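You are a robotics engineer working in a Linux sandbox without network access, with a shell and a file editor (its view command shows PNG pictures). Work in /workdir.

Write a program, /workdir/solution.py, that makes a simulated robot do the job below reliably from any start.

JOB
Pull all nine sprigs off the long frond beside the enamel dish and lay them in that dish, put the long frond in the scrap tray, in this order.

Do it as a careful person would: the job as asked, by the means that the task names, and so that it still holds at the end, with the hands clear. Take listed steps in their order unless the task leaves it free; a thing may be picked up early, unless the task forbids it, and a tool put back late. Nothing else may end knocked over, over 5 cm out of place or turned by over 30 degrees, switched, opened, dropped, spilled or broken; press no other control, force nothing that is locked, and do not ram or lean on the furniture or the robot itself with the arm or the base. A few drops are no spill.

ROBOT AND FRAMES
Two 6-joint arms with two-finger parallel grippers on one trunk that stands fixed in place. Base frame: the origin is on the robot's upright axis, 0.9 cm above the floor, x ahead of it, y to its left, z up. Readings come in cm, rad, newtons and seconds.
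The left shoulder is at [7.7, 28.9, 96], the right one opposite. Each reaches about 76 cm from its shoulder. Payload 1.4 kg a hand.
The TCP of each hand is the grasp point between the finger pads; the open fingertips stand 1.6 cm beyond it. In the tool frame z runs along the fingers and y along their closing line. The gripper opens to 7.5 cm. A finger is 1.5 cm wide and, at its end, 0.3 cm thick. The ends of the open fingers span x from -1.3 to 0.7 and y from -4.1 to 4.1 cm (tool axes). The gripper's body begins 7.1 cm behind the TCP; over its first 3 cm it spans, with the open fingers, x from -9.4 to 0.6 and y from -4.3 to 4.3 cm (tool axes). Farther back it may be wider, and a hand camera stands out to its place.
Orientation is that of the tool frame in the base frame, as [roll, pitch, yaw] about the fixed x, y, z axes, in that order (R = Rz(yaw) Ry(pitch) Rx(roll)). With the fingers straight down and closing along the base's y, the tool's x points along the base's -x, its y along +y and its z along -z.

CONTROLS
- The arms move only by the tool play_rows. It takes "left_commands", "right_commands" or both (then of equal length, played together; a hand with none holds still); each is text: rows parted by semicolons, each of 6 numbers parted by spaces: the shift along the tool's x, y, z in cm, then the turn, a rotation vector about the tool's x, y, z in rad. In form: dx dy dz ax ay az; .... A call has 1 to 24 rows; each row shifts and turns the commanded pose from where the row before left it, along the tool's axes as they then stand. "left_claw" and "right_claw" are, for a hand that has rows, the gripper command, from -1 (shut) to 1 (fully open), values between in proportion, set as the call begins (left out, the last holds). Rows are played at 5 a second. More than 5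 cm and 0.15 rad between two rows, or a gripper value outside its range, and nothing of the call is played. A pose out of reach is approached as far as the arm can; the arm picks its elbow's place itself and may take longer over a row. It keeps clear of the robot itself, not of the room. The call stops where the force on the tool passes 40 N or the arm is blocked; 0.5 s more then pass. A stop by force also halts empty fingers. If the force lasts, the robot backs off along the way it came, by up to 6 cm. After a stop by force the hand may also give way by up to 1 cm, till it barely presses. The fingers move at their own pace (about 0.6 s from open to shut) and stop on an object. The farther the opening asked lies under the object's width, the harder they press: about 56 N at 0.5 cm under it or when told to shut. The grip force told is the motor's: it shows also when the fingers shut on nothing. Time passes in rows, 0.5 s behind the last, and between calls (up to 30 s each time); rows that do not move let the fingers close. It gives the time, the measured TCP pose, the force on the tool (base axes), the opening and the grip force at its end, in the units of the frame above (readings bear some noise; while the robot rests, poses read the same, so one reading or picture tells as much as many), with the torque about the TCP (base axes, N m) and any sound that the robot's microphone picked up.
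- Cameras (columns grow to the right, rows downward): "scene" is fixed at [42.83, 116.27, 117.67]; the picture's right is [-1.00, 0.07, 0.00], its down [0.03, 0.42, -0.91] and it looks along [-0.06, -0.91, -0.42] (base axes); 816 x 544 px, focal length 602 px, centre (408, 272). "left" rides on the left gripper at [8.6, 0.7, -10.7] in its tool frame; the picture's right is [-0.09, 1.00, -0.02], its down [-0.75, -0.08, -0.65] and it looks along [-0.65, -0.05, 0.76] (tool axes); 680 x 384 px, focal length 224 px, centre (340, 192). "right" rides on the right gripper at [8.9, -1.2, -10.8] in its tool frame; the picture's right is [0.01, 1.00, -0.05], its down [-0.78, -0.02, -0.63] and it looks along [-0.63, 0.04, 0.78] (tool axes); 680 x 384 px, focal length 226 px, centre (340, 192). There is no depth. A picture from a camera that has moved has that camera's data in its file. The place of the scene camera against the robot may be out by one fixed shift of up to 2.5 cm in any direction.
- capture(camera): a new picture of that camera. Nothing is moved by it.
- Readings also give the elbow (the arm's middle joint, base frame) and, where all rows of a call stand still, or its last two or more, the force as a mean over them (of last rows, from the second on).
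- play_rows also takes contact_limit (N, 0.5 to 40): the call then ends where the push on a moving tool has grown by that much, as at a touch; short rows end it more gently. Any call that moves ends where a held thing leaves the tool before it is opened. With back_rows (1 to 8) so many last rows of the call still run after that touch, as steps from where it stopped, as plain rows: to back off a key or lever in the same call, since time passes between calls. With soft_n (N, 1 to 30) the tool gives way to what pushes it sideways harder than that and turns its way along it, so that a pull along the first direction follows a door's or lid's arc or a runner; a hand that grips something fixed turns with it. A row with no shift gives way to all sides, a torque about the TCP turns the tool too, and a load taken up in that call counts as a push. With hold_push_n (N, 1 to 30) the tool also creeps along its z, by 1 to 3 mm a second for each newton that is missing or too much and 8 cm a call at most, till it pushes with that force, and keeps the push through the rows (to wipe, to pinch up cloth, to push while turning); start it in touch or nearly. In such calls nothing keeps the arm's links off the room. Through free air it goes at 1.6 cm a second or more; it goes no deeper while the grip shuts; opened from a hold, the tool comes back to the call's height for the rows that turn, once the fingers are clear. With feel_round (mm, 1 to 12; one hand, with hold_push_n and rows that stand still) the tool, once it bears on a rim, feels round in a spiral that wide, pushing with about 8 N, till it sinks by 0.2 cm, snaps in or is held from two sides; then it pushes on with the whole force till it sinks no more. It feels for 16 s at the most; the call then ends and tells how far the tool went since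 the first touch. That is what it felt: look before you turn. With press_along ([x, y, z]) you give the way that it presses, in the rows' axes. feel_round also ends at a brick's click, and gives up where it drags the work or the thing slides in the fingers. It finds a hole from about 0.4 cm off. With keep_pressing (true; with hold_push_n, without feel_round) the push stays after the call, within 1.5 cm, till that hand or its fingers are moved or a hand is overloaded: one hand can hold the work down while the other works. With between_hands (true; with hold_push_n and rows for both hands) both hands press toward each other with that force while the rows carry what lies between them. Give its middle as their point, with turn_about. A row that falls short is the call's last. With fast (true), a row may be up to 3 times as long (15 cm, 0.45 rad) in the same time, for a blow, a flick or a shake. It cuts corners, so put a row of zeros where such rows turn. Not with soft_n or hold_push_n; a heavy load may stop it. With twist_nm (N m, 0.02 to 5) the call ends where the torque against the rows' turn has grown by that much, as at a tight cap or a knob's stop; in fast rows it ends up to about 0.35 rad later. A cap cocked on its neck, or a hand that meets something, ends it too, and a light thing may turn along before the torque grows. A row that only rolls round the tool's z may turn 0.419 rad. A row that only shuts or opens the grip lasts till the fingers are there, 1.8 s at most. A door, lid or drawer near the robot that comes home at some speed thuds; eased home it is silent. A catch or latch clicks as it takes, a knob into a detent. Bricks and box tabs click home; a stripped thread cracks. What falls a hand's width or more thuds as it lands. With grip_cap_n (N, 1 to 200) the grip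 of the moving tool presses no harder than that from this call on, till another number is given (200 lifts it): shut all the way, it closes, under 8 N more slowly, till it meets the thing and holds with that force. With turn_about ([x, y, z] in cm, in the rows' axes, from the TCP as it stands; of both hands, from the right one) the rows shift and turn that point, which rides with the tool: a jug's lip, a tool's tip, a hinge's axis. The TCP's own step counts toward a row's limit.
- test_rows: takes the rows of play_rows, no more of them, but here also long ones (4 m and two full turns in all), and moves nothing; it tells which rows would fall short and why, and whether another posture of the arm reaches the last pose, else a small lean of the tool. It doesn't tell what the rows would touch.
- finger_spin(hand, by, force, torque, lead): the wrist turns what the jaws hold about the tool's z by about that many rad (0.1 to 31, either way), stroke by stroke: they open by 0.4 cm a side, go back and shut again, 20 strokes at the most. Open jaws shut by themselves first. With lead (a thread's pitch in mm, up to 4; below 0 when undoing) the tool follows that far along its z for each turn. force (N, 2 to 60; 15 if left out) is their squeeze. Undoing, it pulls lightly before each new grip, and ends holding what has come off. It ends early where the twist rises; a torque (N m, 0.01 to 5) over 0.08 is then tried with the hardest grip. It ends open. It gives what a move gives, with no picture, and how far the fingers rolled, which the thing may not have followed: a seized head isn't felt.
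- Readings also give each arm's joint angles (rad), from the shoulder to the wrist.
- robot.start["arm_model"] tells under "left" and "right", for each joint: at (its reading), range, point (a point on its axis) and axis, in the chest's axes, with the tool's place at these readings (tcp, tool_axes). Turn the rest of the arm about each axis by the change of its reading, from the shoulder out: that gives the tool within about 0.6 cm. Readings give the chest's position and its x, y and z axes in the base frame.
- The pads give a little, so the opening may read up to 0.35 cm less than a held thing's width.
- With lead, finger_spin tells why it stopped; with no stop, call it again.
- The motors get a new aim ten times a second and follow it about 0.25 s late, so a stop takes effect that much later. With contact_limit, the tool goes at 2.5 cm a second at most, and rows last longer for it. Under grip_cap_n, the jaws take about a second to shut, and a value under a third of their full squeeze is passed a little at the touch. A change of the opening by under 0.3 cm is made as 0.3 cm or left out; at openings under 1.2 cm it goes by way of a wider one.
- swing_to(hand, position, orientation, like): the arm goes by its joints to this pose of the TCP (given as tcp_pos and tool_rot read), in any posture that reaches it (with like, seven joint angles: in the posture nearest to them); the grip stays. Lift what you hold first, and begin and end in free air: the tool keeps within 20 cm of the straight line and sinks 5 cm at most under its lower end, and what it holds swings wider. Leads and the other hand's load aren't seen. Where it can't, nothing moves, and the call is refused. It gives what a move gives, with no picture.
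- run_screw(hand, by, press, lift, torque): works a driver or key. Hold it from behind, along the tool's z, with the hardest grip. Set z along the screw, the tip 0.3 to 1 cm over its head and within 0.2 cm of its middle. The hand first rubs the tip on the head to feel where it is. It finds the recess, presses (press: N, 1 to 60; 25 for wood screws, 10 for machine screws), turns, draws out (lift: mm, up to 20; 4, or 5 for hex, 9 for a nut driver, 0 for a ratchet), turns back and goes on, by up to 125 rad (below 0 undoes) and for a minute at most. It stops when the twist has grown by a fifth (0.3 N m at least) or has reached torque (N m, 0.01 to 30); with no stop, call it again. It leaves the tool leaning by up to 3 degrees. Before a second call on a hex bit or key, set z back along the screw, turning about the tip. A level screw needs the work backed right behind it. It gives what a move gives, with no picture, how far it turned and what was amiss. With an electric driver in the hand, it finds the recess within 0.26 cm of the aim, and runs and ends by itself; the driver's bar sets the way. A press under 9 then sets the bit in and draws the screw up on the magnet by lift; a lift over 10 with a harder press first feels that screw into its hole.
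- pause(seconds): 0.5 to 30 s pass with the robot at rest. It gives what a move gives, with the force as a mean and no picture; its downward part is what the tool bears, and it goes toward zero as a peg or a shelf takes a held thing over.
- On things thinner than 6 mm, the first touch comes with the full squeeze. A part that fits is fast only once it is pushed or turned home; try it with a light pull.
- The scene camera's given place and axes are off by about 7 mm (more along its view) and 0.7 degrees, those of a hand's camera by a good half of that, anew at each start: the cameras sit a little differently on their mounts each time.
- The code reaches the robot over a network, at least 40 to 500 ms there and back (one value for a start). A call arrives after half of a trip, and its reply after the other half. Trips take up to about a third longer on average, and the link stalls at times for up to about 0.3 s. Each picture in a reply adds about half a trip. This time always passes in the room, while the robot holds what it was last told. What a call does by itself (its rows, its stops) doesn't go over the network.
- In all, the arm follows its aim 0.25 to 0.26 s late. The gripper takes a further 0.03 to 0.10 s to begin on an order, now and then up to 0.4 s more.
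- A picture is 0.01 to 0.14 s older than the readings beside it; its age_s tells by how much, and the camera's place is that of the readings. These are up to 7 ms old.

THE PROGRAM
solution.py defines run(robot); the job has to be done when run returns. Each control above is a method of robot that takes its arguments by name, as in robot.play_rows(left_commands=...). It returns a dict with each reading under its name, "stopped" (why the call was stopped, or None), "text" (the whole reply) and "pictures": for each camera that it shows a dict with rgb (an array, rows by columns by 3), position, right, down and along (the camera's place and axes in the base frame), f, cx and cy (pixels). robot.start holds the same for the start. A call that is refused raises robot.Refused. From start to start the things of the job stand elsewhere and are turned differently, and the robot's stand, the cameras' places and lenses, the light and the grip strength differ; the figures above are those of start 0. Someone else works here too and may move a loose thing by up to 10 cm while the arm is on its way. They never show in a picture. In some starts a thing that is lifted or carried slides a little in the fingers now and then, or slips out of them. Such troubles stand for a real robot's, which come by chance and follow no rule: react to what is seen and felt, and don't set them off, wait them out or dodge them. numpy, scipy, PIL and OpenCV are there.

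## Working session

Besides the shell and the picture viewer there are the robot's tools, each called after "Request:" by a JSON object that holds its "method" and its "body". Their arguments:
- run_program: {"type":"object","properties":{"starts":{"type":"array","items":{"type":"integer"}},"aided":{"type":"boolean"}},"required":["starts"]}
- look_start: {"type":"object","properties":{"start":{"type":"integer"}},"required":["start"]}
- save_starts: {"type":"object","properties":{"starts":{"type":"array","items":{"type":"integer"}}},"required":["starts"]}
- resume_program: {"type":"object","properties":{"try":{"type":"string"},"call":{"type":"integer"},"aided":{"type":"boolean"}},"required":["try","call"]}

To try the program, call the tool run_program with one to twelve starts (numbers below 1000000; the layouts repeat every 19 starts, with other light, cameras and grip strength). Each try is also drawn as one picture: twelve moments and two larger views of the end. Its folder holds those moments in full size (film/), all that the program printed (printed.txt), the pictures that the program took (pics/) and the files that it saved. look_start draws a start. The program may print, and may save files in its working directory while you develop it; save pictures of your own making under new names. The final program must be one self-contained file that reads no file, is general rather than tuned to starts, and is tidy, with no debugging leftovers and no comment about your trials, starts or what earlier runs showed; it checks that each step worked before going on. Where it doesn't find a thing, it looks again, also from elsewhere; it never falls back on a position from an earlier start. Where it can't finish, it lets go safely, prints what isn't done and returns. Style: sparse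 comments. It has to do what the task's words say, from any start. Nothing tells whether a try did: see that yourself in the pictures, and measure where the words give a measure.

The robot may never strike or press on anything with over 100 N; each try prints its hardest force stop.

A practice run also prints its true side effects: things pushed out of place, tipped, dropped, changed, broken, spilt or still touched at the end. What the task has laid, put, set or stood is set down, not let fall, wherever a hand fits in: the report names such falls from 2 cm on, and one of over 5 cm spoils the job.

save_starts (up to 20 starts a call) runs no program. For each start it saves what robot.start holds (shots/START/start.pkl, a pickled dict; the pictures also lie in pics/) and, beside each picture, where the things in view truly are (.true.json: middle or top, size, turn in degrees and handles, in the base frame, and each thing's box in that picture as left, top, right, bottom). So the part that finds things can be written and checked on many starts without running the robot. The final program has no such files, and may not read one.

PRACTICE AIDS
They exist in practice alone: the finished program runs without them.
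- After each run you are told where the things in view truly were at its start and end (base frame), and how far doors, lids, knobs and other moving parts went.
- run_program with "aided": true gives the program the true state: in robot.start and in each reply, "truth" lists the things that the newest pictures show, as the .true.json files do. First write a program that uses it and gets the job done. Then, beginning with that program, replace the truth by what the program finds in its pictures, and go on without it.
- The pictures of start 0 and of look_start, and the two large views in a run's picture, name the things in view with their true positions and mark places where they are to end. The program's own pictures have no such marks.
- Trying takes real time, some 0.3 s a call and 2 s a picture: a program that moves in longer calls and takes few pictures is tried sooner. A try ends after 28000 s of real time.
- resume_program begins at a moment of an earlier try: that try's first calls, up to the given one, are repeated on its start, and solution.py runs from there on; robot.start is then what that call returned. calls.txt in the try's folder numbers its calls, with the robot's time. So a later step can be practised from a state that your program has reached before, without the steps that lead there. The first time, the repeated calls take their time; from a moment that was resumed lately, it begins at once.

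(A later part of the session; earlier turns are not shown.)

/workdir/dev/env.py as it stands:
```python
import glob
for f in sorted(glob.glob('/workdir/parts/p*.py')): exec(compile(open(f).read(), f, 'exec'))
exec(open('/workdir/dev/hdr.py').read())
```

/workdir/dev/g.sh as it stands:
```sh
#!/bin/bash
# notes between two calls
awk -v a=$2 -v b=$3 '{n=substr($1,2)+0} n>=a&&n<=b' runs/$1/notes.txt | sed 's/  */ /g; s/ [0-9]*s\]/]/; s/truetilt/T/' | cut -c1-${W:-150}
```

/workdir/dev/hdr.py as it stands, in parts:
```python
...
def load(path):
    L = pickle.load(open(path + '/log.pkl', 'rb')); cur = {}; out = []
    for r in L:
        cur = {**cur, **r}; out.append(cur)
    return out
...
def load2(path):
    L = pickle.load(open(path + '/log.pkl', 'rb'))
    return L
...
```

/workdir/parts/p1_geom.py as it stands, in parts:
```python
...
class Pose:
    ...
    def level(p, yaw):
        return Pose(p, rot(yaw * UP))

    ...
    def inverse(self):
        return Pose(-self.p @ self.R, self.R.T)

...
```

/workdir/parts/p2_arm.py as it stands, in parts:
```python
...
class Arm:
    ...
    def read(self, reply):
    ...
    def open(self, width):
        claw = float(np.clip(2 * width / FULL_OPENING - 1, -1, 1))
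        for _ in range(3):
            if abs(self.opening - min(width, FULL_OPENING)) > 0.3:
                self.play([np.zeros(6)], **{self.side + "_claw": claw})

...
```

```bash
cd /workdir; cat parts/p4_frond.py
```

```text
# ---------------------------------------------------------------- the frond's shape and pose

STEM_LENGTH, STEM_RADIUS, SPRIG_HEIGHT = 33.0, 0.3, 1.8
STEM_MIDDLE, STEM_ENDS = np.array([STEM_LENGTH / 2, 0, STEM_RADIUS]), np.outer([0, STEM_LENGTH], [1, 0, 0])
# Frond frame: from under the butt, x along the stem. Roughly where each sprig joins and has its middle.
SPRIG_ROOTS = np.outer([7.0, 7.0, 14.4, 14.4, 21.9, 21.9, 28.8, 28.8, STEM_LENGTH], [1, 0])
SPRIG_MIDDLES = np.array([[9.5, -5], [9, 5], [17, -4.5], [16.5, 5], [24.5, -4], [25, 4],
                          [32, -3.5], [32, 3], [38, 0]])
SPRIG_DIRECTIONS = lifted(unit(SPRIG_MIDDLES - SPRIG_ROOTS))
POINTS_PER_CM = 14


def sprig_distances(xy):
    along = SPRIG_DIRECTIONS[:, :2]
    offset = xy[..., None, :] - SPRIG_MIDDLES
    return np.linalg.norm(offset - np.clip(dot(offset, along), -1, 1)[..., None] * along, axis=-1)


def spot_frond(view, near, sprigs, yaw=None):
    """Rough pose of a frond with the given sprigs that lies somewhere round a spot on the bench, or None."""
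    middle = np.array([STEM_LENGTH / 2, 0, SPRIG_HEIGHT / 3])

    def contrast(inner, outer):
        return inner / max(inner.sum(), 1) - 1.5 * outer / max(outer.sum(), 1)

    def template(xy):
        xy = xy + middle[:2]
        sprig = sprig_distances(xy)[..., sprigs].min(-1, initial=99)
        stem = np.hypot(xy[..., 0] - np.clip(xy[..., 0], 0, STEM_LENGTH), xy[..., 1])
        return np.dstack([contrast(sprig < 1.9, (sprig > 2.9) & (sprig < 6)), contrast(stem < 0.6, (stem > 1) & (stem < 2))])

    grid = near + plane_grid((-32, 32), (-42, 42), 2.5, middle[2])
    evidence = view.sample(blur(np.dstack([view.leaf, view.stalk]) * ~view.clutter[..., None], 1), grid)
    favour = 1 / (1 + (np.linalg.norm(grid - near, axis=-1) / 28) ** 4)
    yaws = np.arange(-np.pi, np.pi, 0.05) if yaw is None else yaw + np.arange(-1.2, 1.2, 0.03)
    score, pose = best_placement(evidence, grid, template, yaws, favour)
    note("   spot", score, pose.p, np.degrees(pose.yaw))  #dbg
    return pose @ Pose(-middle) if score > (0.35 if sprigs else 0.13) else None


def follow_features(views, grid):
    """Pixels of the same spots in several views, matched on a plane grid; nan where not seen."""
    textures, leaves, masks = [], [], []
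    for view in views:
        light = view.sample(view.unhidden(view.light, 2), grid)
        good = np.isfinite(light) & (unit(view.camera.p - grid)[..., 2] > 0.55)
        light = np.where(np.isfinite(light), light, np.nanmedian(light))
        light -= blur(light, 6)
        textures.append(np.uint8(np.clip(128 + 45 * light / np.sqrt(blur(light ** 2, 8) + 1e-3), 0, 255)))
        leaves.append(blur(np.nan_to_num(view.sample(view.leaf, grid)) * good, 3))
        masks.append(cv2.erode(np.uint8(good), disc(7)))
    flow = dict(winSize=(13, 13), maxLevel=2, flags=cv2.OPTFLOW_USE_INITIAL_FLOW)
    steps = np.array([grid[0, 1], grid[1, 0]]) - grid[0, 0]
    tracks = []
    for texture, leaf, mask in zip(textures, leaves, masks):
        spots = cv2.goodFeaturesToTrack(texture, 160, 0.05, 8, mask=mask, blockSize=7)
        if spots is None:
            continue
        spots, seen = spots[:, 0], []
        for view, other, other_leaf, other_mask in zip(views, textures, leaves, masks):
            shift = np.float32(cv2.minMaxLoc(cv2.matchTemplate(np.pad(other_leaf, 30), leaf, cv2.TM_CCORR))[3]) - 30
            there, found, error = cv2.calcOpticalFlowPyrLK(texture, other, spots, spots + shift, **flow)
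            back = cv2.calcOpticalFlowPyrLK(other, texture, there, there - shift, **flow)[0]
            good = (found[:, 0] > 0) & (error[:, 0] < 22) & (np.linalg.norm(back - spots, axis=1) < 0.5)
            good &= ndimage.map_coordinates(other_mask, there.T[::-1], order=0) > 0
            seen.append(np.where(good[:, None], view.pixels(grid[0, 0] + there @ steps), np.nan))
        tracks += [track for track in np.stack(seen, 1) if np.isfinite(track[:, 0]).sum() >= 3]
    if len(tracks) < 100:
        raise Setback("the pictures of the frond don't match")
    return np.array(tracks)


def adjust_cameras(views, stated, tracks, x):
    """Bundle adjustment that keeps the cameras near their stated poses; gives the well-fixed points."""
    seen = np.isfinite(tracks[..., 0])

    def triangulate(x):
        for view, camera, own in zip(views, stated, x[3:].reshape(-1, 6)):
            turn = 0.07 * x[:3] @ view.wrist_axes + 0.012 * own[:3]
            view.camera = camera.turned(turn, view.tool.p).shifted(0.3 * own[3:])
        rays = np.stack([view.rays(np.nan_to_num(tracks[:, i])) for i, view in enumerate(views)], 1)
        across = (np.eye(3) - rays[..., None] * rays[..., None, :]) * seen[..., None, None]
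        centres = np.einsum("tvij,vj->ti", across, [view.camera.p for view in views])
        points = np.linalg.solve(across.sum(1), centres[..., None])[..., 0]
        return points, np.nan_to_num(np.stack([view.pixels(points) for view in views], 1) - tracks)

    def misses(x, tolerance):
        errors = triangulate(x)[1]
        errors = errors / np.sqrt(1 + (errors ** 2).sum((1, 2), keepdims=True) / tolerance ** 2)
        return np.r_[errors[seen].ravel() / 0.4, x]

    for tolerance in (15, 4, 1.1):
        x = least_squares(misses, x, args=(tolerance,), max_nfev=6).x
    points, errors = triangulate(x)
    return x, points[np.abs(errors).max((1, 2)) < 0.6]


def consensus(views, images, grid):
    """What most views see at the points of a grid, and how much they disagree."""
    samples = np.array([view.sample(image, grid) for view, image in zip(views, images)])
    steepness = np.float32([unit(view.camera.p - grid)[..., 2] for view in views])
    weights = trust = steepness ** 4 * np.isfinite(samples[..., 0]) + 1e-6
    samples = np.nan_to_num(samples)
    for _ in range(3):
        mean = (samples * trust[..., None]).sum(0) / trust.sum(0)[..., None]
        apart = ((samples - mean) ** 2).sum(-1)
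        trust = weights / (apart + 0.02)
    return mean, (weights * apart / (apart + 0.04)).sum(0) / weights.sum(0)


class Frond:
    """The leaves of each sprig as points in the frond's frame, learnt from views of it on the bench."""

    def __init__(self, views, rough):
        stated = [view.camera for view in views]
        x = np.zeros(3 + 6 * len(views))
        for _ in range(2):
            tracks = follow_features(views, rough(plane_grid((-5, 45), (-13, 13), 10, 0.5)))
            x, points = adjust_cameras(views, stated, tracks, x)
        note("   BA", len(tracks), len(points), np.degrees(0.07 * x[:3]), np.abs(x[3:]).max())  #dbg
        self.skew = 0.07 * x[:3]
        bench = self.bench_plane(views, points, rough)
        images = [np.dstack([view.unhidden(2 * view.green, 2), view.light]) for view in views]
        whole = bench(plane_grid((-3, 43), (-11, 11), 4))
        for view, image in zip(views, images):
            image -= np.nanmedian(view.sample(image, whole)[view.sample(view.unhidden(view.leaf), whole) < 0.1], 0)
        self.pose = self.stem_line(views, images, bench)
        self.sweep(views, images)
        cloud = self.cloud(range(len(SPRIG_ROOTS)))
        note("   learnt likeness", np.array([likeness(*compare(view, self.pose, *cloud, 0.1)[2:]) for view in views]))  #dbg
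        if min(likeness(*compare(view, self.pose, *cloud, 0.1)[2:]) for view in views) < 0.75:
            raise Setback("the frond moved while it was looked at")

    @staticmethod
    def bench_plane(views, points, rough):
        leafy = np.nanmedian([view.sample(cv2.dilate(view.leaf, disc(4)), points[None])[0] for view in views], 0)
        local = rough.inverse(points[leafy < 0.2]) - [20, 0, 0]
        if len(local) < 10:
            raise Setback("the bench under the frond wasn't made out")

        def misses(k):
            return np.r_[softened((local[:, 2] - local[:, :2] @ k[:2] - k[2]) / 0.1, 1.5), k[:2] / 0.02]

        plane = least_squares(misses, [0, 0, np.median(local[:, 2])]).x
        note("   plane", np.degrees(plane[:2]), plane[2], len(local), np.median(np.abs(misses(plane))))  #dbg
        return rough @ Pose().turned([plane[1], -plane[0], 0], np.array([20, 0, 0])).shifted(plane[2] * UP)

    @staticmethod
    def stem_line(views, images, bench):
        grid = plane_grid((-6, 30), (-3, 3), 20, STEM_RADIUS)
        colour = consensus(views, images, bench(grid))[0]
        pale_green = np.clip(colour[..., 0], 0, 0.3) * np.clip(2 + colour[..., 1] / 0.25, 0, 1)
        ridge = blur(pale_green, 2)
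        ridge -= (np.roll(ridge, 10, 0) + np.roll(ridge, -10, 0)) / 2
        along, columns = grid[0, :, 0], np.arange(grid.shape[1])
        lines = np.array([np.linspace(*ends, len(along)).round().astype(int)
                          for ends in itertools.product(range(len(grid)), repeat=2)])
        rows = lines[ridge[lines, columns].sum(1).argmax()]
        profile = ridge[rows, columns][along < 6]
        end = np.cumsum(profile - np.median(profile[-50:]) / 2).argmin()
        butt, ahead = grid[rows[end], end], grid[rows[-1], -1] - grid[rows[0], 0]
        note("   stem", butt, ridge[rows, columns].mean(), np.median(profile[-50:]))  #dbg
        return bench @ Pose.level(butt - STEM_RADIUS * UP, np.arctan2(ahead[1], ahead[0]))

    def sweep(self, views, images):
        """Give each spot of the frond the height at which the views agree best on its colour."""
        grid = plane_grid((3, 43), (-11, 11), POINTS_PER_CM)
        least = np.full(grid.shape[:2], np.inf)
        green = np.zeros_like(least)
        for height in np.arange(0, 2.4, 0.12):
            colour, discord = consensus(views, images, self.pose(lifted(grid[..., :2], height)))
            discord = blur(discord, POINTS_PER_CM / 4) + blur(discord, 1) / 4
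            better = discord < least
            least[better], green[better], grid[better, 2] = discord[better], colour[better, 0], height
        on_stem = (np.abs(grid[..., 1]) < 0.45) & (grid[..., 0] < STEM_LENGTH)
        leafy = np.uint8(green > np.where(on_stem, 0.8, 0.55) * np.percentile(green, 95))
        leafy = cv2.morphologyEx(leafy, cv2.MORPH_OPEN, disc(2)) > 0
        self.debug = grid, green, leafy  #dbg
        points, patch = grid[leafy], ndimage.label(leafy)[0][leafy]
        distance = sprig_distances(points[:, :2])
        votes = np.zeros((patch.max() + 1, len(SPRIG_ROOTS)))
        np.add.at(votes, (patch, distance.argmin(1)), 1)
        owner = np.where(votes[patch] > 0.25 * votes[patch].max(1, keepdims=True), distance, np.inf).argmin(1)
        self.leaves = [points[(owner == i) & (distance[:, i] < 4.3)] for i in range(len(SPRIG_ROOTS))]
        if min(len(leaves) for leaves in self.leaves) < 3 * POINTS_PER_CM ** 2:
            raise Setback("not every sprig was seen")
        self.hulls = [convex(np.vstack([leaves[:, :2], root])) for leaves, root in zip(self.leaves, SPRIG_ROOTS)]

    def cloud(self, sprigs):
        """Points on the stem and the given sprigs, the area that each stands for, and which are leaf."""
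        along, around = np.meshgrid(np.arange(0, STEM_LENGTH, 0.1), np.linspace(0, 2 * np.pi, 12, endpoint=False))
        radius = STEM_RADIUS * (1 - 0.55 * along / STEM_LENGTH)
        stem = np.dstack([along, radius * np.cos(around), STEM_RADIUS + radius * np.sin(around)]).reshape(-1, 3)
        points = np.vstack([stem] + [self.leaves[i] for i in sprigs])
        areas = np.full(len(points), POINTS_PER_CM ** -2.0)
        areas[:len(stem)] = 0.2 * radius.ravel() / len(around)
        return points, areas, np.arange(len(points)) >= len(stem)

    def outline(self, sprigs):
        """Points along the top of the stem and round the top of the given sprigs."""
        stem = lifted(np.outer(np.arange(0, STEM_LENGTH, 0.2), [1, 0]), 2 * STEM_RADIUS)
        return np.vstack([stem] + [polygon_points(self.hulls[i]) + SPRIG_HEIGHT * UP for i in sprigs])

    def track(self, view, pose, sprigs, about, spread):
        """Refine a pose until the drawn frond covers the pictured one; also tells how well it does.

        spread is the doubt about the pose: shifts along and turns about the frond's axes at a point.
        """
        self.last = [np.zeros(6)]  #dbg
        if not sprigs:
            return track_stem(view, pose, about, spread)
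        cloud, x = self.cloud(sprigs), np.zeros(6)
        for softness in np.geomspace(1.3, 0.1, 16):
            now = pose @ Pose().turned(x[3:], about).shifted(x[:3])
            where, slope, drawn, seen, share = compare(view, now, *cloud, softness)
            change = -np.c_[slope, np.cross(where - about, slope)]
            weight = 80 * share / ((0.25 * drawn.max(initial=0.01)) ** 2 + (seen - drawn) ** 2)
            x += np.linalg.solve(np.diag(spread ** -2) + change.T * weight @ change,
                                 change.T * weight @ (seen - drawn) - x / spread ** 2)
        self.last = [x]  #dbg
        return pose @ Pose().turned(x[3:], about).shifted(x[:3]), likeness(drawn, seen, share)

    def leafiness(self, view, pose):
        """How leafy each sprig's place looks; nan where it is mostly hidden or seen too flatly."""
        image = np.where(view.clutter | view.near_hand, np.nan, view.leaf)
        values = np.full(len(self.leaves), np.nan)
        for sprig, leaves in enumerate(map(pose, self.leaves)):
            seen = view.sample(image, leaves[None])
            if np.isfinite(seen).mean() > 0.4 and unit(view.camera.p - leaves.mean(0))[2] > 0.55:
                values[sprig] = np.nanmean(seen)
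        return values


def track_stem(view, pose, about, spread):
    """As Frond.track, for the bare stem: the picture is searched for its line, and that line for its ends."""
    image = view.uncluttered(view.stalk, 2)
    camera = pose.inverse(view.camera.p)
    along, offsets = np.arange(-6, STEM_LENGTH + 6, 0.2), np.arange(-6, 6, 0.08)
    axis = lifted(np.outer(along, [1, 0]), STEM_RADIUS)
    normal = unit(np.cross([1, 0, 0], camera - axis[0]))
    grid = axis + offsets[:, None, None] * normal
    stalk = view.sample(image, pose(grid))
    signs = ndimage.gaussian_filter1d(np.nan_to_num(stalk - 0.3), 1.2, axis=0)
    on_stem, columns = np.abs(along - STEM_LENGTH / 2) < STEM_LENGTH / 2, np.arange(len(along))
    weight = on_stem / np.linalg.norm(axis - camera, axis=1)

    ends = np.indices((len(offsets),) * 2).reshape(2, -1).T
    sway = np.c_[[normal] * 2, np.cross(axis[[0, -1]] - about, normal)] * spread
    surprise = dot(offsets[ends] @ np.linalg.inv(sway @ sway.T + 0.3 * np.eye(2)), offsets[ends])
    lines = np.linspace(*ends.T, len(along), axis=1).round().astype(np.int16)
    rows = lines[(signs[lines, columns] @ weight / weight.sum() - 0.003 * surprise).argmax()]
    line, profile = grid[rows, columns], stalk[rows, columns]
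    seen = np.isfinite(profile)
    found = np.flatnonzero(on_stem & (profile > 0.3))
    if len(found) < 25:
        return pose, 0.0
    plane = unit(np.cross(line[0] - camera, line[-1] - camera))
    marks = [(axis[i], plane / 0.05) for i in found[[0, -1]]]
    for end, way in ((0, -1), (STEM_LENGTH, 1)):
        i = (way * np.cumsum(signs[rows, columns]) - 0.1 * (along - end) ** 2).argmax()
        if seen[max(i - 6, 0):i + 7].all() and abs(along[i] - end) < 4 < abs(about[0] - end):
            marks.append(([end, 0, STEM_RADIUS], np.cross(plane, unit(line[i] - camera)) / 0.3))

    def moved(x):
        return Pose().turned(x[3:] * spread[3:], about).shifted(x[:3] * spread[:3])

    points, normals = map(np.array, zip(*marks))
    x = least_squares(lambda x: np.r_[dot(moved(x)(points) - camera, normals), x], np.zeros(6)).x
    note("    stem", x * spread, along[found[[0, -1]]], [m[0][0] for m in marks[2:]])  #dbg
    return pose @ moved(x), np.average(profile[seen] > 0.3, weights=weight[seen])


def polygon_points(corners, step=0.1):
    sides = [np.linspace(a, b, int(np.linalg.norm(b - a) / step) + 1, endpoint=False)
             for a, b in zip(corners, np.roll(corners, -1, 0))]
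    return lifted(np.vstack(sides))


def likeness(drawn, seen, share):
    return share @ (drawn * seen) / np.sqrt((share @ drawn ** 2) * (share @ seen ** 2) + 1e-4)


def compare(view, pose, points, areas, is_leaf, softness):
    """Draw a cloud as the view would show it, and blur drawing and picture by softness (cm).

    For pixels near the drawing: their place and the drawing's slope in the cloud's frame,
    both values, and the share that each should have in a fit.
    """
    image, tones = view.leaf, np.where(is_leaf, 1, 0.35)
    camera = pose.inverse @ view.camera
    depth = camera.inverse(points)[:, 2]
    pixels = np.round(view.pixels(pose(points))).astype(int)
    inside = (pixels >= 0).all(1) & (pixels < image.shape[::-1]).all(1) & (depth > 3)
    if not inside.any():
        return np.zeros((0, 3)), np.zeros((0, 3)), np.zeros(0), np.zeros(0), np.zeros(0)
    covers = areas * (view.f / depth) ** 2 * np.where(is_leaf, np.abs(camera.p - points)[:, 2] / depth + 0.1, 1)
    cover, toned, deep = (
        blur(np.bincount(pixels[inside] @ [1, image.shape[1]], (covers * value)[inside], image.size)
             .reshape(image.shape), 0.7) for value in (1, tones, depth))
    drawn = toned / np.maximum(cover, 1)
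    clear = np.isfinite(view.uncluttered(image, 2))
    sigma = np.clip(softness * view.f / np.percentile(depth[inside], 20), 1, 20)
    every = np.s_[::int(sigma), ::int(sigma)]
    slope = blur(np.dstack(np.gradient(drawn)[::-1]) * clear[..., None], sigma)[every]
    drawn, seen, cover, deep = np.moveaxis(
        blur(np.dstack([drawn, np.where(clear, image, drawn), cover, deep]), sigma)[every], -1, 0)
    near = (cover > 0.01 * cover.max()) & clear[every]
    rays = (np.argwhere(near)[:, ::-1] * int(sigma) - view.centre) / view.f
    local = lifted(rays, 1.0) * (deep[near] / cover[near])[:, None]
    slope = np.c_[slope[near], -dot(slope[near], rays)] * view.f / local[:, 2:]
    share = np.linalg.norm(local, axis=1) ** -2
    return camera(local), slope @ camera.R.T, drawn[near], seen[near], share / (share.sum() + 1e-3)
```

```bash
cd /workdir; ls runs | tail -12; bash dev/g.sh 031_start110 320 400 | head -70; sed -n '340,365p' runs/031_start110/calls.txt | cut -c1-200
```

```text
030_start109
030_start110
030_start112
030_start113
030_start99
031_start101
031_start109
031_start110
031_start112
031_start114
031_start99
032_start109
[322] sight 0.93 x [-0.07 0.13 0. ] [ 0.2 -0.1 -0.1] ERR [ 0.01 -0.7 0.68] yaw -2.0 T 2 tilt [1.2 0.5]
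[322] line_up 0.0 [-0.1 0.16 0.02] [-0.1 0.1 0.1]
[326] sight 0.93 x [-0.01 0.03 0.01] [-0. 0.1 -0. ] ERR [-0.02 -0.71 0.68] yaw -2.0 T 2 tilt [1.2 0.5]
[326] line_up 0.0 [ 0.06 -0.03 0.05] [-0. 0.2 0.2]
[329] HEARD play_rows heard: pop
[329] PULL 1 -105 5.1 4.49 4.49 1 1
[331] == lay
[331] LAY [-7.51 3.59 0.78] -42.82 -0.85
[336] release [ 0.3 -0.21 0.15] 4.49
[340] == pluck
[342] sight 0.84 x [-0.74 0.11 0.01] [ 0.5 -0.6 -0.1] ERR [-0.91 -2.31 0.2 ] yaw -2.4 T 2 tilt [ 0.4 -0.1]
[342] plan 0 22.52
[342] MEET left [0] cost 11.46 at [-10.5 4.5 4.06] 124.05 tips [ 8.25 -3.12 -0.54] 105.12 [-0.5 0.3] w 4.92 7.32
[344] SHORT right [ 0.01 -1.8 0.78] 0.46
[345] SHORT right [ 0.28 -1.86 0.48] 0.52
[346] SHORT stopped in row 1 (right hand): the arm was blocked; the commanded pose is now the measured one
[346] SETBACK the right arm stopped: stopped in row 1 (right hand): the arm was blocked; the commanded pose is now the measured one
[347] == pluck
[351] sight 0.87 x [ 0.06 -0.46 -0.06] [-0. 0.1 0.1] ERR [-0.45 -2.34 0.18] yaw -2.2 T 3 tilt [ 0.1 -1.1]
[351] plan 0 19.73
[351] MEET left [0] cost 9.91 at [-12. 3. 3.77] 124.05 tips [ 8.58 -3.82 -0.83] 102.82 [-0.24 0.3 ] w 5.11 7.5
[353] SHORT right [ 0.5 -1.84 1.08] 0.37
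[354] SHORT right [ 0.72 -1.97 0.74] 0.44
[355] SHORT stopped in row 1 (right hand): the arm was blocked; the commanded pose is now the measured one
[355] SETBACK the right arm stopped: stopped in row 1 (right hand): the arm was blocked; the commanded pose is now the measured one
[356] == pluck
[360] sight 0.85 x [-0.06 -0.14 -0.18] [ 0.3 -0.1 -0.2] ERR [-0.35 -2.47 -0. ] yaw -2.4 T 3 tilt [ 0.2 -1. ]
[360] plan 0 19.78
[360] MEET left [0] cost 9.91 at [-12. 3. 3.77] 124.05 tips [ 8.58 -3.82 -0.83] 102.82 [-0.24 0.3 ] w 5.11 7.5
[362] SHORT stopped in row 17 (right hand): the arm was blocked; the commanded pose is now the measured one
[362] SETBACK the right arm stopped: stopped in row 17 (right hand): the arm was blocked; the commanded pose is now the measured one
[363] == pluck
[366] sight 0.84 x [-0.19 -0.1 -0.13] [ 0.3 -0.2 -0.2] ERR [-0.18 -2.61 -0.06] yaw -3.1 T 3 tilt [-0. -0.]
[366] plan 0 None
[366] SETBACK the hands can't meet at the next sprig
[366] == pluck
[368] sight 0.85 x [-0.17 -0.05 -0.13] [-0.1 -0.1 -0.1] ERR [-0.13 -2.79 -0.17] yaw -3.2 T 3 tilt [ 0. -0.1]
[368] plan 0 None
[368] SETBACK the hands can't meet at the next sprig
[368] == pluck
[370] sight 0.85 x [-0.1 -0.1 -0.1] [-0.1 -0. -0. ] ERR [-0.04 -2.91 -0.27] yaw -3.2 T 3 tilt [ 0. -0.2]
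[370] plan 0 None
[370] SETBACK the hands can't meet at the next sprig
[370] FAILED the hands can't meet at the next sprig
[386] touched True 0.51
[389] cpu 61.41
340 573.6 s play_rows
341 576.1 s play_rows
342 576.5 s capture
343 582.2 s play_rows
344 586.8 s play_rows
345 587.8 s play_rows
346 589.2 s play_rows
347 590.3 s play_rows
348 594.4 s play_rows
349 595.5 s play_rows
350 600.1 s play_rows
351 600.5 s capture
352 606.1 s play_rows
353 610.4 s play_rows
354 611.5 s play_rows
355 612.8 s play_rows
356 614.1 s play_rows
357 618.0 s play_rows
358 619.0 s play_rows
359 623.8 s play_rows
360 624.1 s capture
361 629.8 s play_rows
362 634.3 s play_rows
363 635.6 s play_rows
364 639.5 s play_rows
365 644.2 s play_rows
```

```bash
cd /workdir; cat dev/t37.py; cat dev/wrap.py
```

```text
exec(open('/workdir/dev/env.py').read())
run,side=sys.argv[1:3];L=load2('runs/'+run);o='left' if side=='right' else 'right'
for i in range(int(sys.argv[3]),int(sys.argv[4])+1):
    r=L[i]
    if 'left_tcp_pos' not in r: continue
    T=Pose(r[side+'_tcp_pos'],Rotation.from_euler('xyz',r[side+'_tool_rot']).as_matrix());f=truth_at(L,i,'long frond')
    print(i,'LR'['right_commands' in r['call'][1]],*T.p.round(1),'yaw',round(np.degrees(hand_yaw(T))),'w',r[side+'_gripper_width'],'F',*r[side+'_contact_force'],'T',*r[side+'_torque'],'other',*np.round(r[o+'_tcp_pos']).astype(int),'F',round(np.linalg.norm(r[o+'_contact_force'])),'stem',*f['centre'],f['tilt'])
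print(r[side+'_joint angles'],T.R[:,2],r[side+'_elbow'])

# ---- dev wrapper
import pickle, time, traceback
np.set_printoptions(linewidth=200, suppress=True, precision=2)
LOG = []; NOTES = []; TRUTH = {}; STATE = {}
SNAPS = {}
def freeze(job):
    import io
    f = io.BytesIO()
    class P(pickle.Pickler):
        def persistent_id(s, o):
            if o is job.left.robot: return 'robot'
            if isinstance(o, type) and globals().get(o.__name__) is o: return o.__name__
            if isinstance(o, np.ndarray) and o.nbytes > 20000:
                key = f'#{hash(o.tobytes())}'; SNAPS.setdefault(key, o.copy()); return key
    P(f).dump(job.__dict__); return f.getvalue()
def thaw(job, robot, run, call):
    import io
    store = pickle.load(open(f'/workdir/runs/{run}/snaps.pkl', 'rb'))
    class U(pickle.Unpickler):
        def persistent_load(s, name): return robot if name == 'robot' else store[name] if name[0] == '#' else globals()[name]
    old = U(io.BytesIO(store[max(k for k in store if isinstance(k, int) and k <= call)])).load()
    for k, v in old.items():
        if k in ('left', 'right'): v.__dict__ = {**job.__dict__[k].__dict__, **v.__dict__}
        job.__dict__[k] = v
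if 'RESUME' in globals():
    _init = Job.__init__
    def init(self, robot):
        _init(self, type('R', (), {'start': pickle.load(open('/workdir/shots/0/start.pkl', 'rb'))})); thaw(self, robot, *RESUME)
    Job.__init__ = init
def note(*a):
    if a[0] == '==': SNAPS[len(LOG) - 1 + globals().get('RESUME', (0, 0))[1]] = freeze(STATE['job'])
    t = next((r['t'] for r in LOG[::-1] if 't' in r), 0)
    NOTES.append(f"[{len(LOG) - 1} {t:.0f}s] " + " ".join(str(np.round(x, 2) if isinstance(x, (float, np.floating)) else x) for x in a))
    if STATE.get('echo'): print(NOTES[-1])
def keep(r):
    for p in (r.get('pictures') or {}).values(): p['index'] = len(LOG)
    for t in r.get('truth') or []:
        if 'top' in t and 'centre' not in t: t = {**t, 'centre': list(np.array(t['top']) + [0, 0, 1.35]), 'tilt': 0}
        TRUTH[t['name'] if t['name'] != 'leafy sprig' else tuple(t['size'][:2])] = t
    LOG.append({k: ({c: {a: (b if a != 'rgb' or STATE.get('offline') else cv2.imencode('.png', np.asarray(b), [cv2.IMWRITE_PNG_COMPRESSION, 1])[1]) for a, b in p.items()} for c, p in v.items()} if k == 'pictures' else v) for k, v in r.items()})
def truth_error(pose, at=(0, 0, 0), name='long frond'):
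    if name not in TRUTH: return ''
    f = TRUTH[name]; a = np.radians(f['yaw'])
    mid = {'long frond': [16.5, 0, .3], 'enamel dish': [0, 0, 1.5], 'scrap tray': [0, 0, 1.75]}[name]
    return f"ERR {pose(mid) - f['centre']} yaw {np.degrees(wrap(2 * (pose.yaw - a)) / 2):.1f} truetilt {f['tilt']}"
class Logged:
    def __init__(s, robot):
        s.robot = robot; s.start = robot.start; s.Refused = robot.Refused; keep(robot.start)
    def __getattr__(s, name):
        def call(**kw):
            r = getattr(s.robot, name)(**kw); keep({**r, 'call': (name, kw)})
            for line in r['text'].splitlines():
                if line.startswith('heard'): note('     HEARD', name, line)
            for side in ('left', 'right'):
                if r.get(side + '_gripper_width', 0) > 1.0 and r.get(side + '_gripper_force', 0) > 6: note('     FORCE', side, r[side + '_gripper_width'], r[side + '_gripper_force'])
            return r
        return call
SIGHTS = []
def flat(p): return (p.p, p.R)
if 'Frond' in globals():
    _track = Frond.track
    def track(self, view, pose, sprigs, about, spread):
        out = _track(self, view, pose, sprigs, about, spread); views = [view]
        STATE['model'] = (self.leaves, self.hulls, self.debug)
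        SIGHTS.append(dict(call=len(LOG) - 1, views=[(v.picture['index'], flat(v.camera), flat(v.tool), v.opening, np.packbits(v.clutter)) for v in views],
                           pose=flat(pose), sprigs=list(sprigs), about=about, spread=spread, out=flat(out[0]), likeness=out[1]))
        return out
    Frond.track = track
_run = run
def run(robot):
    t0 = time.process_time()
    try: _run(Logged(robot))
    except BaseException: note(traceback.format_exc()); print(traceback.format_exc()[-600:])
    finally:
        note('cpu', time.process_time() - t0)
        if True:
            pickle.dump(SNAPS, open('snaps.pkl', 'wb')); pickle.dump(LOG, open('log.pkl', 'wb')); pickle.dump((STATE.get('model'), SIGHTS), open('sights.pkl', 'wb')); open('notes.txt', 'w').write("\n".join(NOTES) + "\n")
```

```bash
cd /workdir; cat > dev/t38.py <<'E'
exec(open('/workdir/dev/env.py').read())
run,side=sys.argv[1:3];L=load2('runs/'+run)
for i in range(int(sys.argv[3]),int(sys.argv[4])+1):
    r=L[i]
    if 'left_tcp_pos' not in r: continue
    k='right_commands' if 'right_commands' in r['call'][1] else 'left_commands'
    print(i,k[0],len(r['call'][1][k].split(';')),r[side+'_tcp_pos'],r[side+'_joint angles'],r[side+'_contact_force'],r[side+'_torque'],r['left_tcp_pos'],r['left_contact_force'],[l[:200] for l in r['text'].splitlines() if not re.match(r'(left_|right_|chest|t:|truth)',l)][:3] if '-t' in sys.argv else '')
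print(L[0]['arm_model'][side]['range'])
E
sed -i '1a import re' dev/t38.py; python3 dev/t38.py 031_start110 right 341 363 -t | cut -c1-420; python3 dev/t37.py 031_start110 right 343 346
```

```text
341 l 8 [44.77, -40.99, 81.06] [-0.6, 1.143, 0.0, 1.1, 1.349, 0.904, 0.822] [0.0, -0.2, 0.8] [-0.01, -0.01, 0.01] [32.29, 0.17, 98.68] [-0.6, 1.0, -1.5] ["left joints allow a turn about the tool's z of: [2.967, -1.222]"]
343 l 19 [44.77, -40.99, 81.06] [-0.6, 1.143, 0.0, 1.1, 1.349, 0.904, 0.822] [-0.2, 0.3, 0.0] [-0.04, 0.03, 0.01] [37.36, 3.53, 88.23] [-0.6, -0.3, 0.0] ["left joints allow a turn about the tool's z of: [0.349, -3.84]"]
344 r 18 [37.9, -5.28, 82.6] [0.291, 0.99, 0.0, 1.379, 1.133, 0.778, 1.052] [-3.1, -2.3, 0.7] [-0.1, 0.07, -0.01] [37.36, 3.54, 88.25] [-0.3, -0.6, 0.4] ["right joints allow a turn about the tool's z of: [0.873, -3.142]", 'the right forearm leant on something, up to 14 N']
345 r 1 [38.14, -5.3, 81.53] [0.298, 0.984, 0.0, 1.398, 1.079, 0.824, 1.094] [-1.6, -1.7, 0.6] [-0.04, 0.05, -0.03] [37.35, 3.53, 88.24] [0.1, -0.3, 0.1] ["right joints allow a turn about the tool's z of: [0.873, -3.316]", 'the right forearm leant on something, up to 14 N']
346 r 1 [37.9, -4.36, 81.47] [0.321, 0.983, 0.0, 1.4, 1.063, 0.82, 1.129] [0.8, 0.5, -0.5] [-0.02, -0.02, 0.02] [37.33, 3.51, 88.25] [0.1, 0.1, 0.0] ["right joints allow a turn about the tool's z of: [0.873, -3.316]", 'the right forearm leant on something, up to 22 N', 'stops so far: 1']
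347 l 1 [37.98, -4.32, 81.43] [0.323, 0.983, 0.0, 1.4, 1.056, 0.82, 1.129] [-0.7, 0.4, -0.3] [0.0, 0.0, -0.03] [37.28, 3.59, 89.38] [0.2, 0.6, -0.6] ["left joints allow a turn about the tool's z of: [0.349, -3.84]", 'stops so far: 1']
348 r 16 [45.16, -39.58, 80.98] [-0.569, 1.105, 0.0, 1.173, 1.278, 0.89, 0.853] [-2.8, 1.6, -0.2] [-0.01, -0.04, -0.04] [37.28, 3.58, 89.36] [-0.9, 0.8, -0.2] ["right joints allow a turn about the tool's z of: [1.222, -2.967]", 'stops so far: 1']
349 r 1 [45.1, -40.03, 80.86] [-0.579, 1.119, 0.0, 1.15, 1.293, 0.892, 0.841] [-1.4, 1.0, 0.8] [-0.02, -0.01, -0.04] [37.29, 3.6, 89.37] [0.5, -0.1, 0.0] ["right joints allow a turn about the tool's z of: [1.222, -2.967]", 'stops so far: 1']
350 l 19 [45.12, -40.02, 80.88] [-0.579, 1.119, 0.0, 1.15, 1.293, 0.892, 0.841] [-0.8, 0.9, 1.0] [0.02, -0.02, 0.0] [32.24, -0.36, 98.45] [1.0, -1.9, 0.9] ["left joints allow a turn about the tool's z of: [2.967, -1.222]", 'stops so far: 1']
352 l 19 [45.12, -40.02, 80.88] [-0.578, 1.119, 0.0, 1.15, 1.293, 0.892, 0.841] [-0.9, 1.1, 0.5] [-0.01, 0.01, 0.01] [38.88, 1.92, 88.32] [1.2, -1.7, 0.3] ["left joints allow a turn about the tool's z of: [0.349, -3.84]", 'stops so far: 1']
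353 r 17 [39.51, -7.47, 83.01] [0.23, 1.023, 0.0, 1.302, 1.222, 0.791, 0.991] [-2.1, -1.6, 1.4] [-0.03, 0.06, 0.01] [38.8, 1.97, 88.21] [0.4, -0.6, 0.0] ["right joints allow a turn about the tool's z of: [1.047, -3.142]", 'the right forearm leant on something, up to 23 N', 'stops so far: 1']
354 r 1 [39.7, -7.56, 81.9] [0.236, 1.016, 0.0, 1.323, 1.166, 0.836, 1.03] [0.5, -0.8, 0.2] [-0.02, 0.12, 0.0] [38.8, 1.97, 88.21] [0.0, -0.8, -0.4] ["right joints allow a turn about the tool's z of: [0.873, -3.142]", 'the right forearm leant on something, up to 22 N', 'stops so far: 1']
355 r 1 [39.23, -6.8, 81.6] [0.257, 1.007, 0.0, 1.349, 1.131, 0.836, 1.052] [-0.4, -0.4, 0.0] [-0.04, 0.02, 0.01] [38.77, 1.95, 88.21] [-0.1, -0.9, 0.3] ["right joints allow a turn about the tool's z of: [0.873, -3.142]", 'the right forearm leant on something, up to 22 N', 'stops so far: 2']
356 l 2 [39.24, -6.81, 81.58] [0.257, 1.007, 0.0, 1.349, 1.129, 0.836, 1.052] [-1.2, 0.2, -0.1] [0.01, 0.02, -0.02] [38.72, 2.03, 89.34] [-0.6, -0.3, -0.5] ["left joints allow a turn about the tool's z of: [0.349, -3.84]", 'stops so far: 2']
357 r 15 [44.92, -39.63, 81.03] [-0.572, 1.096, 0.0, 1.189, 1.271, 0.89, 0.846] [-1.2, 0.6, 1.3] [-0.01, -0.05, 0.02] [38.71, 2.01, 89.36] [-1.0, 0.0, -0.6] ["right joints allow a turn about the tool's z of: [1.222, -2.967]", 'stops so far: 2']
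358 r 1 [44.74, -40.0, 80.93] [-0.583, 1.101, 0.0, 1.183, 1.276, 0.892, 0.836] [-0.8, 0.3, -0.1] [-0.03, 0.0, 0.02] [38.7, 2.01, 89.36] [0.5, -0.5, -0.7] ["right joints allow a turn about the tool's z of: [1.222, -2.967]", 'stops so far: 2']
359 l 19 [44.72, -39.97, 80.94] [-0.583, 1.101, 0.0, 1.183, 1.278, 0.892, 0.836] [0.3, 0.1, -0.5] [0.01, 0.0, 0.02] [32.14, -0.15, 98.53] [1.8, -1.3, 0.8] ["left joints allow a turn about the tool's z of: [2.967, -1.222]", 'stops so far: 2']
361 l 19 [44.71, -39.97, 80.94] [-0.583, 1.101, 0.0, 1.183, 1.278, 0.892, 0.836] [-0.6, 0.4, 1.1] [-0.01, -0.01, -0.01] [38.76, 1.96, 88.08] [0.5, -0.4, 0.1] ["left joints allow a turn about the tool's z of: [0.349, -3.84]", 'stops so far: 2']
362 r 17 [39.39, -6.64, 82.35] [0.253, 1.005, 0.0, 1.339, 1.133, 0.792, 0.979] [1.7, 1.5, -1.7] [-0.02, -0.01, -0.01] [38.67, 1.9, 88.03] [-1.2, 0.0, -0.2] ["right joints allow a turn about the tool's z of: [1.047, -3.142]", 'the right forearm leant on something, up to 12 N', 'stops so far: 3']
363 l 2 [39.34, -6.56, 82.31] [0.255, 1.007, 0.0, 1.339, 1.133, 0.792, 0.979] [-0.3, 0.2, 0.5] [-0.02, 0.01, -0.01] [38.57, 1.97, 89.44] [-1.0, 1.6, -0.5] ["left joints allow a turn about the tool's z of: [0.349, -3.84]", 'stops so far: 3']
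[[-2.58309, 3.01942], [-1.53589, 2.05949], [0.0, 0.0], [0.03491, 3.05433], [-1.53589, 1.53589], [0.03491, 3.10669], [-2.05949, 2.05949]]
343 L 44.8 -41.0 81.1 yaw -91 w 0.43 F -0.2 0.3 0.0 T -0.04 0.03 0.01 other 37 4 88 F 1 stem 47.2 -25.2 80.6 2
344 R 37.9 -5.3 82.6 yaw -52 w 0.43 F -3.1 -2.3 0.7 T -0.1 0.07 -0.01 other 37 4 88 F 1 stem 30.0 7.2 82.8 3
345 R 38.1 -5.3 81.5 yaw -53 w 0.43 F -1.6 -1.7 0.6 T -0.04 0.05 -0.03 other 37 4 88 F 0 stem 30.2 7.1 80.9 4
346 R 37.9 -4.4 81.5 yaw -53 w 0.43 F 0.8 0.5 -0.5 T -0.02 -0.02 0.02 other 37 4 88 F 0 stem 29.9 8.2 80.6 4
[0.321, 0.983, 0.0, 1.4, 1.063, 0.82, 1.129] [-0.42  0.58 -0.7 ] [28.69, -22.39, 110.69]
```

```bash
cd /workdir; cat > dev/t39.py <<'E'
import pickle,glob,re,sys,collections
for d in sys.argv[1:]:
    try: L=pickle.load(open(d+'/log.pkl','rb'))
    except Exception: continue
    out=[]
    for i,r in enumerate(L):
        for l in r.get('text','').splitlines():
            if i and not re.match(r'(left_|right_|chest|t:|truth|left joints allow|right joints allow|stops so far|heard|picture|camera)',l) and l.strip(): out.append(f'{i}: {l[:70]}')
    if out: print(d,len(out),out[:4])
E
python3 dev/t39.py runs/02[5-9]* runs/03* | cut -c1-330; ls runs/031_start110 runs/031_start110/film
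```

```text
runs/028_start84 19 ['3: taken', '9: taken', '16: taken', '22: taken']
runs/030_start101 86 ['1: taken', '3: taken', '5: taken', '7: taken']
runs/030_start109 85 ['1: taken', '3: taken', '5: taken', '7: taken']
runs/030_start110 76 ['1: taken', '3: taken', '5: taken', '7: taken']
runs/030_start112 99 ['1: taken', '3: taken', '5: taken', '7: taken']
runs/030_start113 105 ['1: taken', '3: taken', '5: taken', '7: taken']
runs/030_start99 75 ['1: taken', '3: taken', '5: taken', '7: taken']
runs/031_start101 81 ['1: taken', '3: taken', '5: taken', '7: taken']
runs/031_start109 73 ['1: taken', '3: taken', '5: taken', '7: taken']
runs/031_start110 97 ['1: taken', '3: taken', '5: taken', '7: taken']
runs/031_start112 85 ['1: taken', '3: taken', '5: taken', '7: taken']
runs/031_start114 81 ['1: taken', '3: taken', '5: taken', '7: taken']
runs/031_start99 99 ['1: taken', '3: taken', '5: taken', '7: taken']
runs/032_start109 4 ['42: stopped in row 1 (left hand): the held thing left the tool; the comman', '46: stopped in row 4 (left hand): the held thing left the tool; the comman', '66: stopped in row 4 (left hand): the held thing left the tool; the comman', '71: stopped in row 4 (left hand): the held thing left the tool; the comman
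runs/031_start110:
calls.txt
film
film.png
log.pkl
notes.txt
pics
printed.txt
sights.pkl
snaps.pkl
solution.py

runs/031_start110/film:
00_0s.png
01_25s.png
02_77s.png
03_99s.png
04_130s.png
05_164s.png
06_227s.png
07_283s.png
08_350s.png
09_433s.png
10_594s.png
11_673s.png
```

```bash
cd /workdir; sed -i 's/|picture|camera)/|picture|camera|taken)/' dev/t39.py; python3 dev/t39.py runs/02[5-9]* runs/03[01]* | cut -c1-430; cat dev/see.py | head -20
```

```text
runs/028_start84 2 ['57: stopped in row 3 (left hand): the held thing left the tool; the comman', '58: stopped in row 1 (left hand): the held thing left the tool; the comman']
runs/030_start101 7 ['202: stopped in row 4 (left hand): the held thing left the tool; the comman', '314: left hand out of reach, approached as far as the arm can: row 1 (row 1', '316: left hand out of reach, approached as far as the arm can: row 1 (row 1', '318: left hand out of reach, approached as far as the arm can: row 1 (row 1']
runs/030_start109 1 ['298: left hand out of reach, approached as far as the arm can: row 7 (row 7']
runs/030_start110 9 ['123: stopped in row 4 (left hand): the held thing left the tool; the comman', '188: stopped in row 1 (left hand): the held thing left the tool; the comman', '297: stopped in row 10 (left hand): the held thing left the tool; the comma', '311: the right forearm leant on something, up to 33 N']
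runs/030_start112 5 ['130: stopped in row 8 (left hand): the held thing left the tool; the comman', '249: stopped in row 4 (left hand): the held thing left the tool; the comman', '276: stopped in row 7 (left hand): the held thing left the tool; the comman', '410: stopped in row 4 (left hand): the held thing left the tool; the comman']
runs/030_start113 2 ['150: stopped in row 4 (left hand): the held thing left the tool; the comman', '171: stopped in row 5 (left hand): the held thing left the tool; the comman']
runs/030_start99 1 ['95: stopped in row 5 (left hand): the held thing left the tool; the comman']
runs/031_start101 2 ['141: stopped in row 4 (left hand): the held thing left the tool; the comman', '142: stopped in row 3 (left hand): the held thing left the tool; the comman']
runs/031_start109 1 ['244: stopped in row 4 (left hand): the held thing left the tool; the comman']
runs/031_start110 22 ['284: the right forearm leant on something, up to 9 N', '285: the right forearm leant on something, up to 13 N', '286: the right forearm leant on something, up to 12 N', '287: the right forearm leant on something, up to 8 N']
runs/031_start112 1 ['138: stopped in row 3 (left hand): the held thing left the tool; the comman']
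runs/031_start99 1 ['440: stopped in row 4 (left hand): the held thing left the tool; the comman']
exec(open('/workdir/dev/env.py').read())
L,F,S,views=load_sights(sys.argv[1]);ims=[]
for c in sys.argv[2:]:
    if c=='m':
        grid,green,leafy=F.debug
        im=np.where(leafy[...,None],cv2.applyColorMap(np.uint8(grid[...,2]/2.4*255),cv2.COLORMAP_JET),u8(green,-.1,.6))
        for h in F.hulls: cv2.polylines(im,[np.int32((h-grid[0,0,:2])*14)],True,(255,255,255))
        ims.append(cv2.resize(im[::-1],(1360,748)));continue
    c=int(c)
    if c in S:
        for v in views(S[c]): ims.append(overlay(v,F,Pose(*S[c]['out']),S[c]['sprigs']))
    else: ims.append(cv2.resize(list(with_pics('',c,L[c])['pictures'].values())[0]['rgb'][...,::-1],(1360,768)))
    cv2.putText(ims[-1],str(c),(10,40),0,1.2,(255,0,255),2)
sheet([i if c=='m' or 'm' in sys.argv else i[:600] for i in ims],min(2,len(ims)),scale=.58 if len(ims)>1 else .9)
```

View /workdir/runs/031_start110/film/10_594s.png

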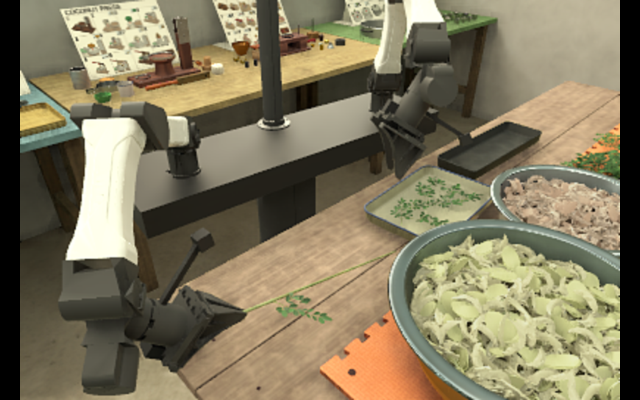

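```bash
cd /workdir; cat dev/env.py | head -50; python3 - <<'E'
import pickle,numpy as np
L=pickle.load(open('/workdir/runs/031_start110/log.pkl','rb'))
print(sorted({t['name'] for r in L for t in r.get('truth') or []}))
print(L[0]['arm_model']['right'])
for d in('031_start110','030_start110'):
  L=pickle.load(open(f'/workdir/runs/{d}/log.pkl','rb'))
  print([(i,l[4:9],l[-5:]) for i,r in enumerate(L) for l in r.get('text','').splitlines() if 'leant' in l])
E
cat runs/031_start110/printed.txt | head
```

```text
import glob
for f in sorted(glob.glob('/workdir/parts/p*.py')): exec(compile(open(f).read(), f, 'exec'))
exec(open('/workdir/dev/hdr.py').read())
['enamel dish', 'large steel basin', 'leafy sprig', 'long frond', 'moringa sprig', 'scrap tray', 'steel bowl']
{'at': [-0.73147, 0.0754, 0.0, 1.78111, 1.2795, 1.58144, -0.73094], 'range': [[-2.58309, 3.01942], [-1.53589, 2.05949], [0.0, 0.0], [0.03491, 3.05433], [-1.53589, 1.53589], [0.03491, 3.10669], [-2.05949, 2.05949]], 'point': [[6.0, -30.0, -4.09], [7.49, -31.33, 0.0], [7.49, -31.33, 0.0], [8.97, -32.66, 26.32], [27.72, -49.5, 25.17], [30.69, -52.16, 17.8], [27.74, -49.57, 14.25]], 'axis': [[0.0, 0.0, 1.0], [0.668, 0.7441, 0.0], [0.0, 0.0, 0.0], [0.668, 0.7441, 0.0], [0.668, 0.7441, 0.0], [-0.7441, 0.668, -0.0055], [-0.0029, -0.0116, -0.9999]], 'slides': [False, False, False, False, False, False, False], 'tcp': [23.3, -49.71, 1.16], 'tool_axes': [[-1.0, 0.0007, 0.0029], [0.0006, 0.9999, -0.0116], [-0.0029, -0.0116, -0.9999]]}
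[(284, 'right', 'o 9 N'), (285, 'right', ' 13 N'), (286, 'right', ' 12 N'), (287, 'right', 'o 8 N'), (289, 'right', 'o 8 N'), (290, 'right', 'o 8 N'), (291, 'right', 'o 8 N'), (293, 'right', 'o 9 N'), (294, 'right', 'o 8 N'), (295, 'right', 'o 8 N'), (296, 'right', ' 11 N'), (297, 'right', 'o 8 N'), (344, 'right', ' 14 N'), (345, 'right', ' 14 N'), (346, 'right', ' 22 N'), (353, 'right', ' 23 N'), (354, 'right', ' 22 N'), (355, 'right', ' 22 N'), (362, 'right', ' 12 N')]
[(311, 'right', ' 33 N'), (320, 'right', ' 27 N'), (329, 'right', ' 20 N')]
Not done: not all sprigs are in the dish, and the frond isn't in the scrap tray (the hands can't meet at the next sprig).
```

```bash
cd /workdir; cat > dev/t40.py <<'E'
exec(open('/workdir/dev/env.py').read())
import json
# basin and bowl in the strip frame, for all saved starts
for n in range(38):
    T={}
    for f in glob.glob(f'/workdir/shots/{n}/pics/*.true.json'):
        j=json.load(open(f))
        for t in (j if isinstance(j,list) else j.get('things',j.get('truth'))): T.setdefault(t['name'],t)
    if n==0: print({k:v for k,v in T.items() if 'steel' in k})
    c=lambda k:np.array(T[k].get('centre',T[k].get('top')),float)
    try:
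        d,t,f=c('enamel dish'),c('scrap tray'),c('long frond')
    except KeyError as e: print(n,'no',e);continue
    S=Pose.level(d-[0,0,1.5],np.arctan2(*(t-f)[1::-1]))
    print(n,n%19,*[(k[6:],S.inverse(c(k)).round(1),T[k].get('size')) for k in('large steel basin','steel bowl') if k in T],'frond',S.inverse(f)[:2].round(1))
E
python3 dev/t40.py | cut -c1-260
```

```text
{}
0 0 frond [-39.9  -4. ]
1 1 frond [-39.   2.]
2 2 frond [-43.7  -3. ]
3 3 ('bowl', array([ 12.3, -27.2,   6.5]), [31.6, 31.1, 11.1]) frond [-40.3   2.8]
4 4 frond [-40.9  -3.1]
5 5 frond [-43.5   0.3]
6 6 ('bowl', array([  7.8, -31.9,   6.6]), [31.6, 31.1, 11.1]) frond [-41.9  -4.9]
7 7 frond [-40.9   2. ]
8 8 frond [-42.8  -0.7]
9 9 frond [-40.2  -3. ]
10 10 frond [-40.4   4.2]
11 11 frond [-43.1  -2.6]
12 12 frond [-39.6  -3.6]
13 13 ('bowl', array([ 12.9, -28.4,   6.5]), [31.6, 31.1, 11.1]) frond [-39.2   0. ]
14 14 frond [-38.2  -1.1]
15 15 frond [-42.5   1.9]
16 16 ('bowl', array([  8.3, -29.8,   6.6]), [31.6, 31.1, 11.1]) frond [-42.1   2. ]
17 17 frond [-45.3  -2. ]
18 18 frond [-42.2   2.2]
19 0 frond [-39.9  -4. ]
20 1 frond [-39.   2.]
21 2 frond [-43.7  -3. ]
22 3 ('bowl', array([ 12.3, -27.2,   6.5]), [31.6, 31.1, 11.1]) frond [-40.3   2.8]
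23 4 frond [-40.9  -3.1]
24 5 frond [-43.6   0.3]
25 6 ('bowl', array([  7.8, -31.9,   6.6]), [31.6, 31.1, 11.1]) frond [-41.9  -4.9]
26 7 frond [-40.9   2. ]
27 8 frond [-42.8  -0.7]
28 9 frond [-40.2  -3. ]
29 10 frond [-40.4   4.2]
30 11 frond [-43.1  -2.6]
31 12 frond [-39.6  -3.6]
32 13 ('bowl', array([ 12.8, -28.4,   6.5]), [31.6, 31.1, 11.1]) frond [-39.2   0. ]
33 14 frond [-38.2  -1.1]
34 15 ('bowl', array([  3.9, -27.8,   6.5]), [31.6, 31.1, 11.1]) frond [-42.5   1.9]
35 16 frond [-42.1   2. ]
36 17 frond [-45.3  -2. ]
37 18 frond [-42.2   2.2]
```

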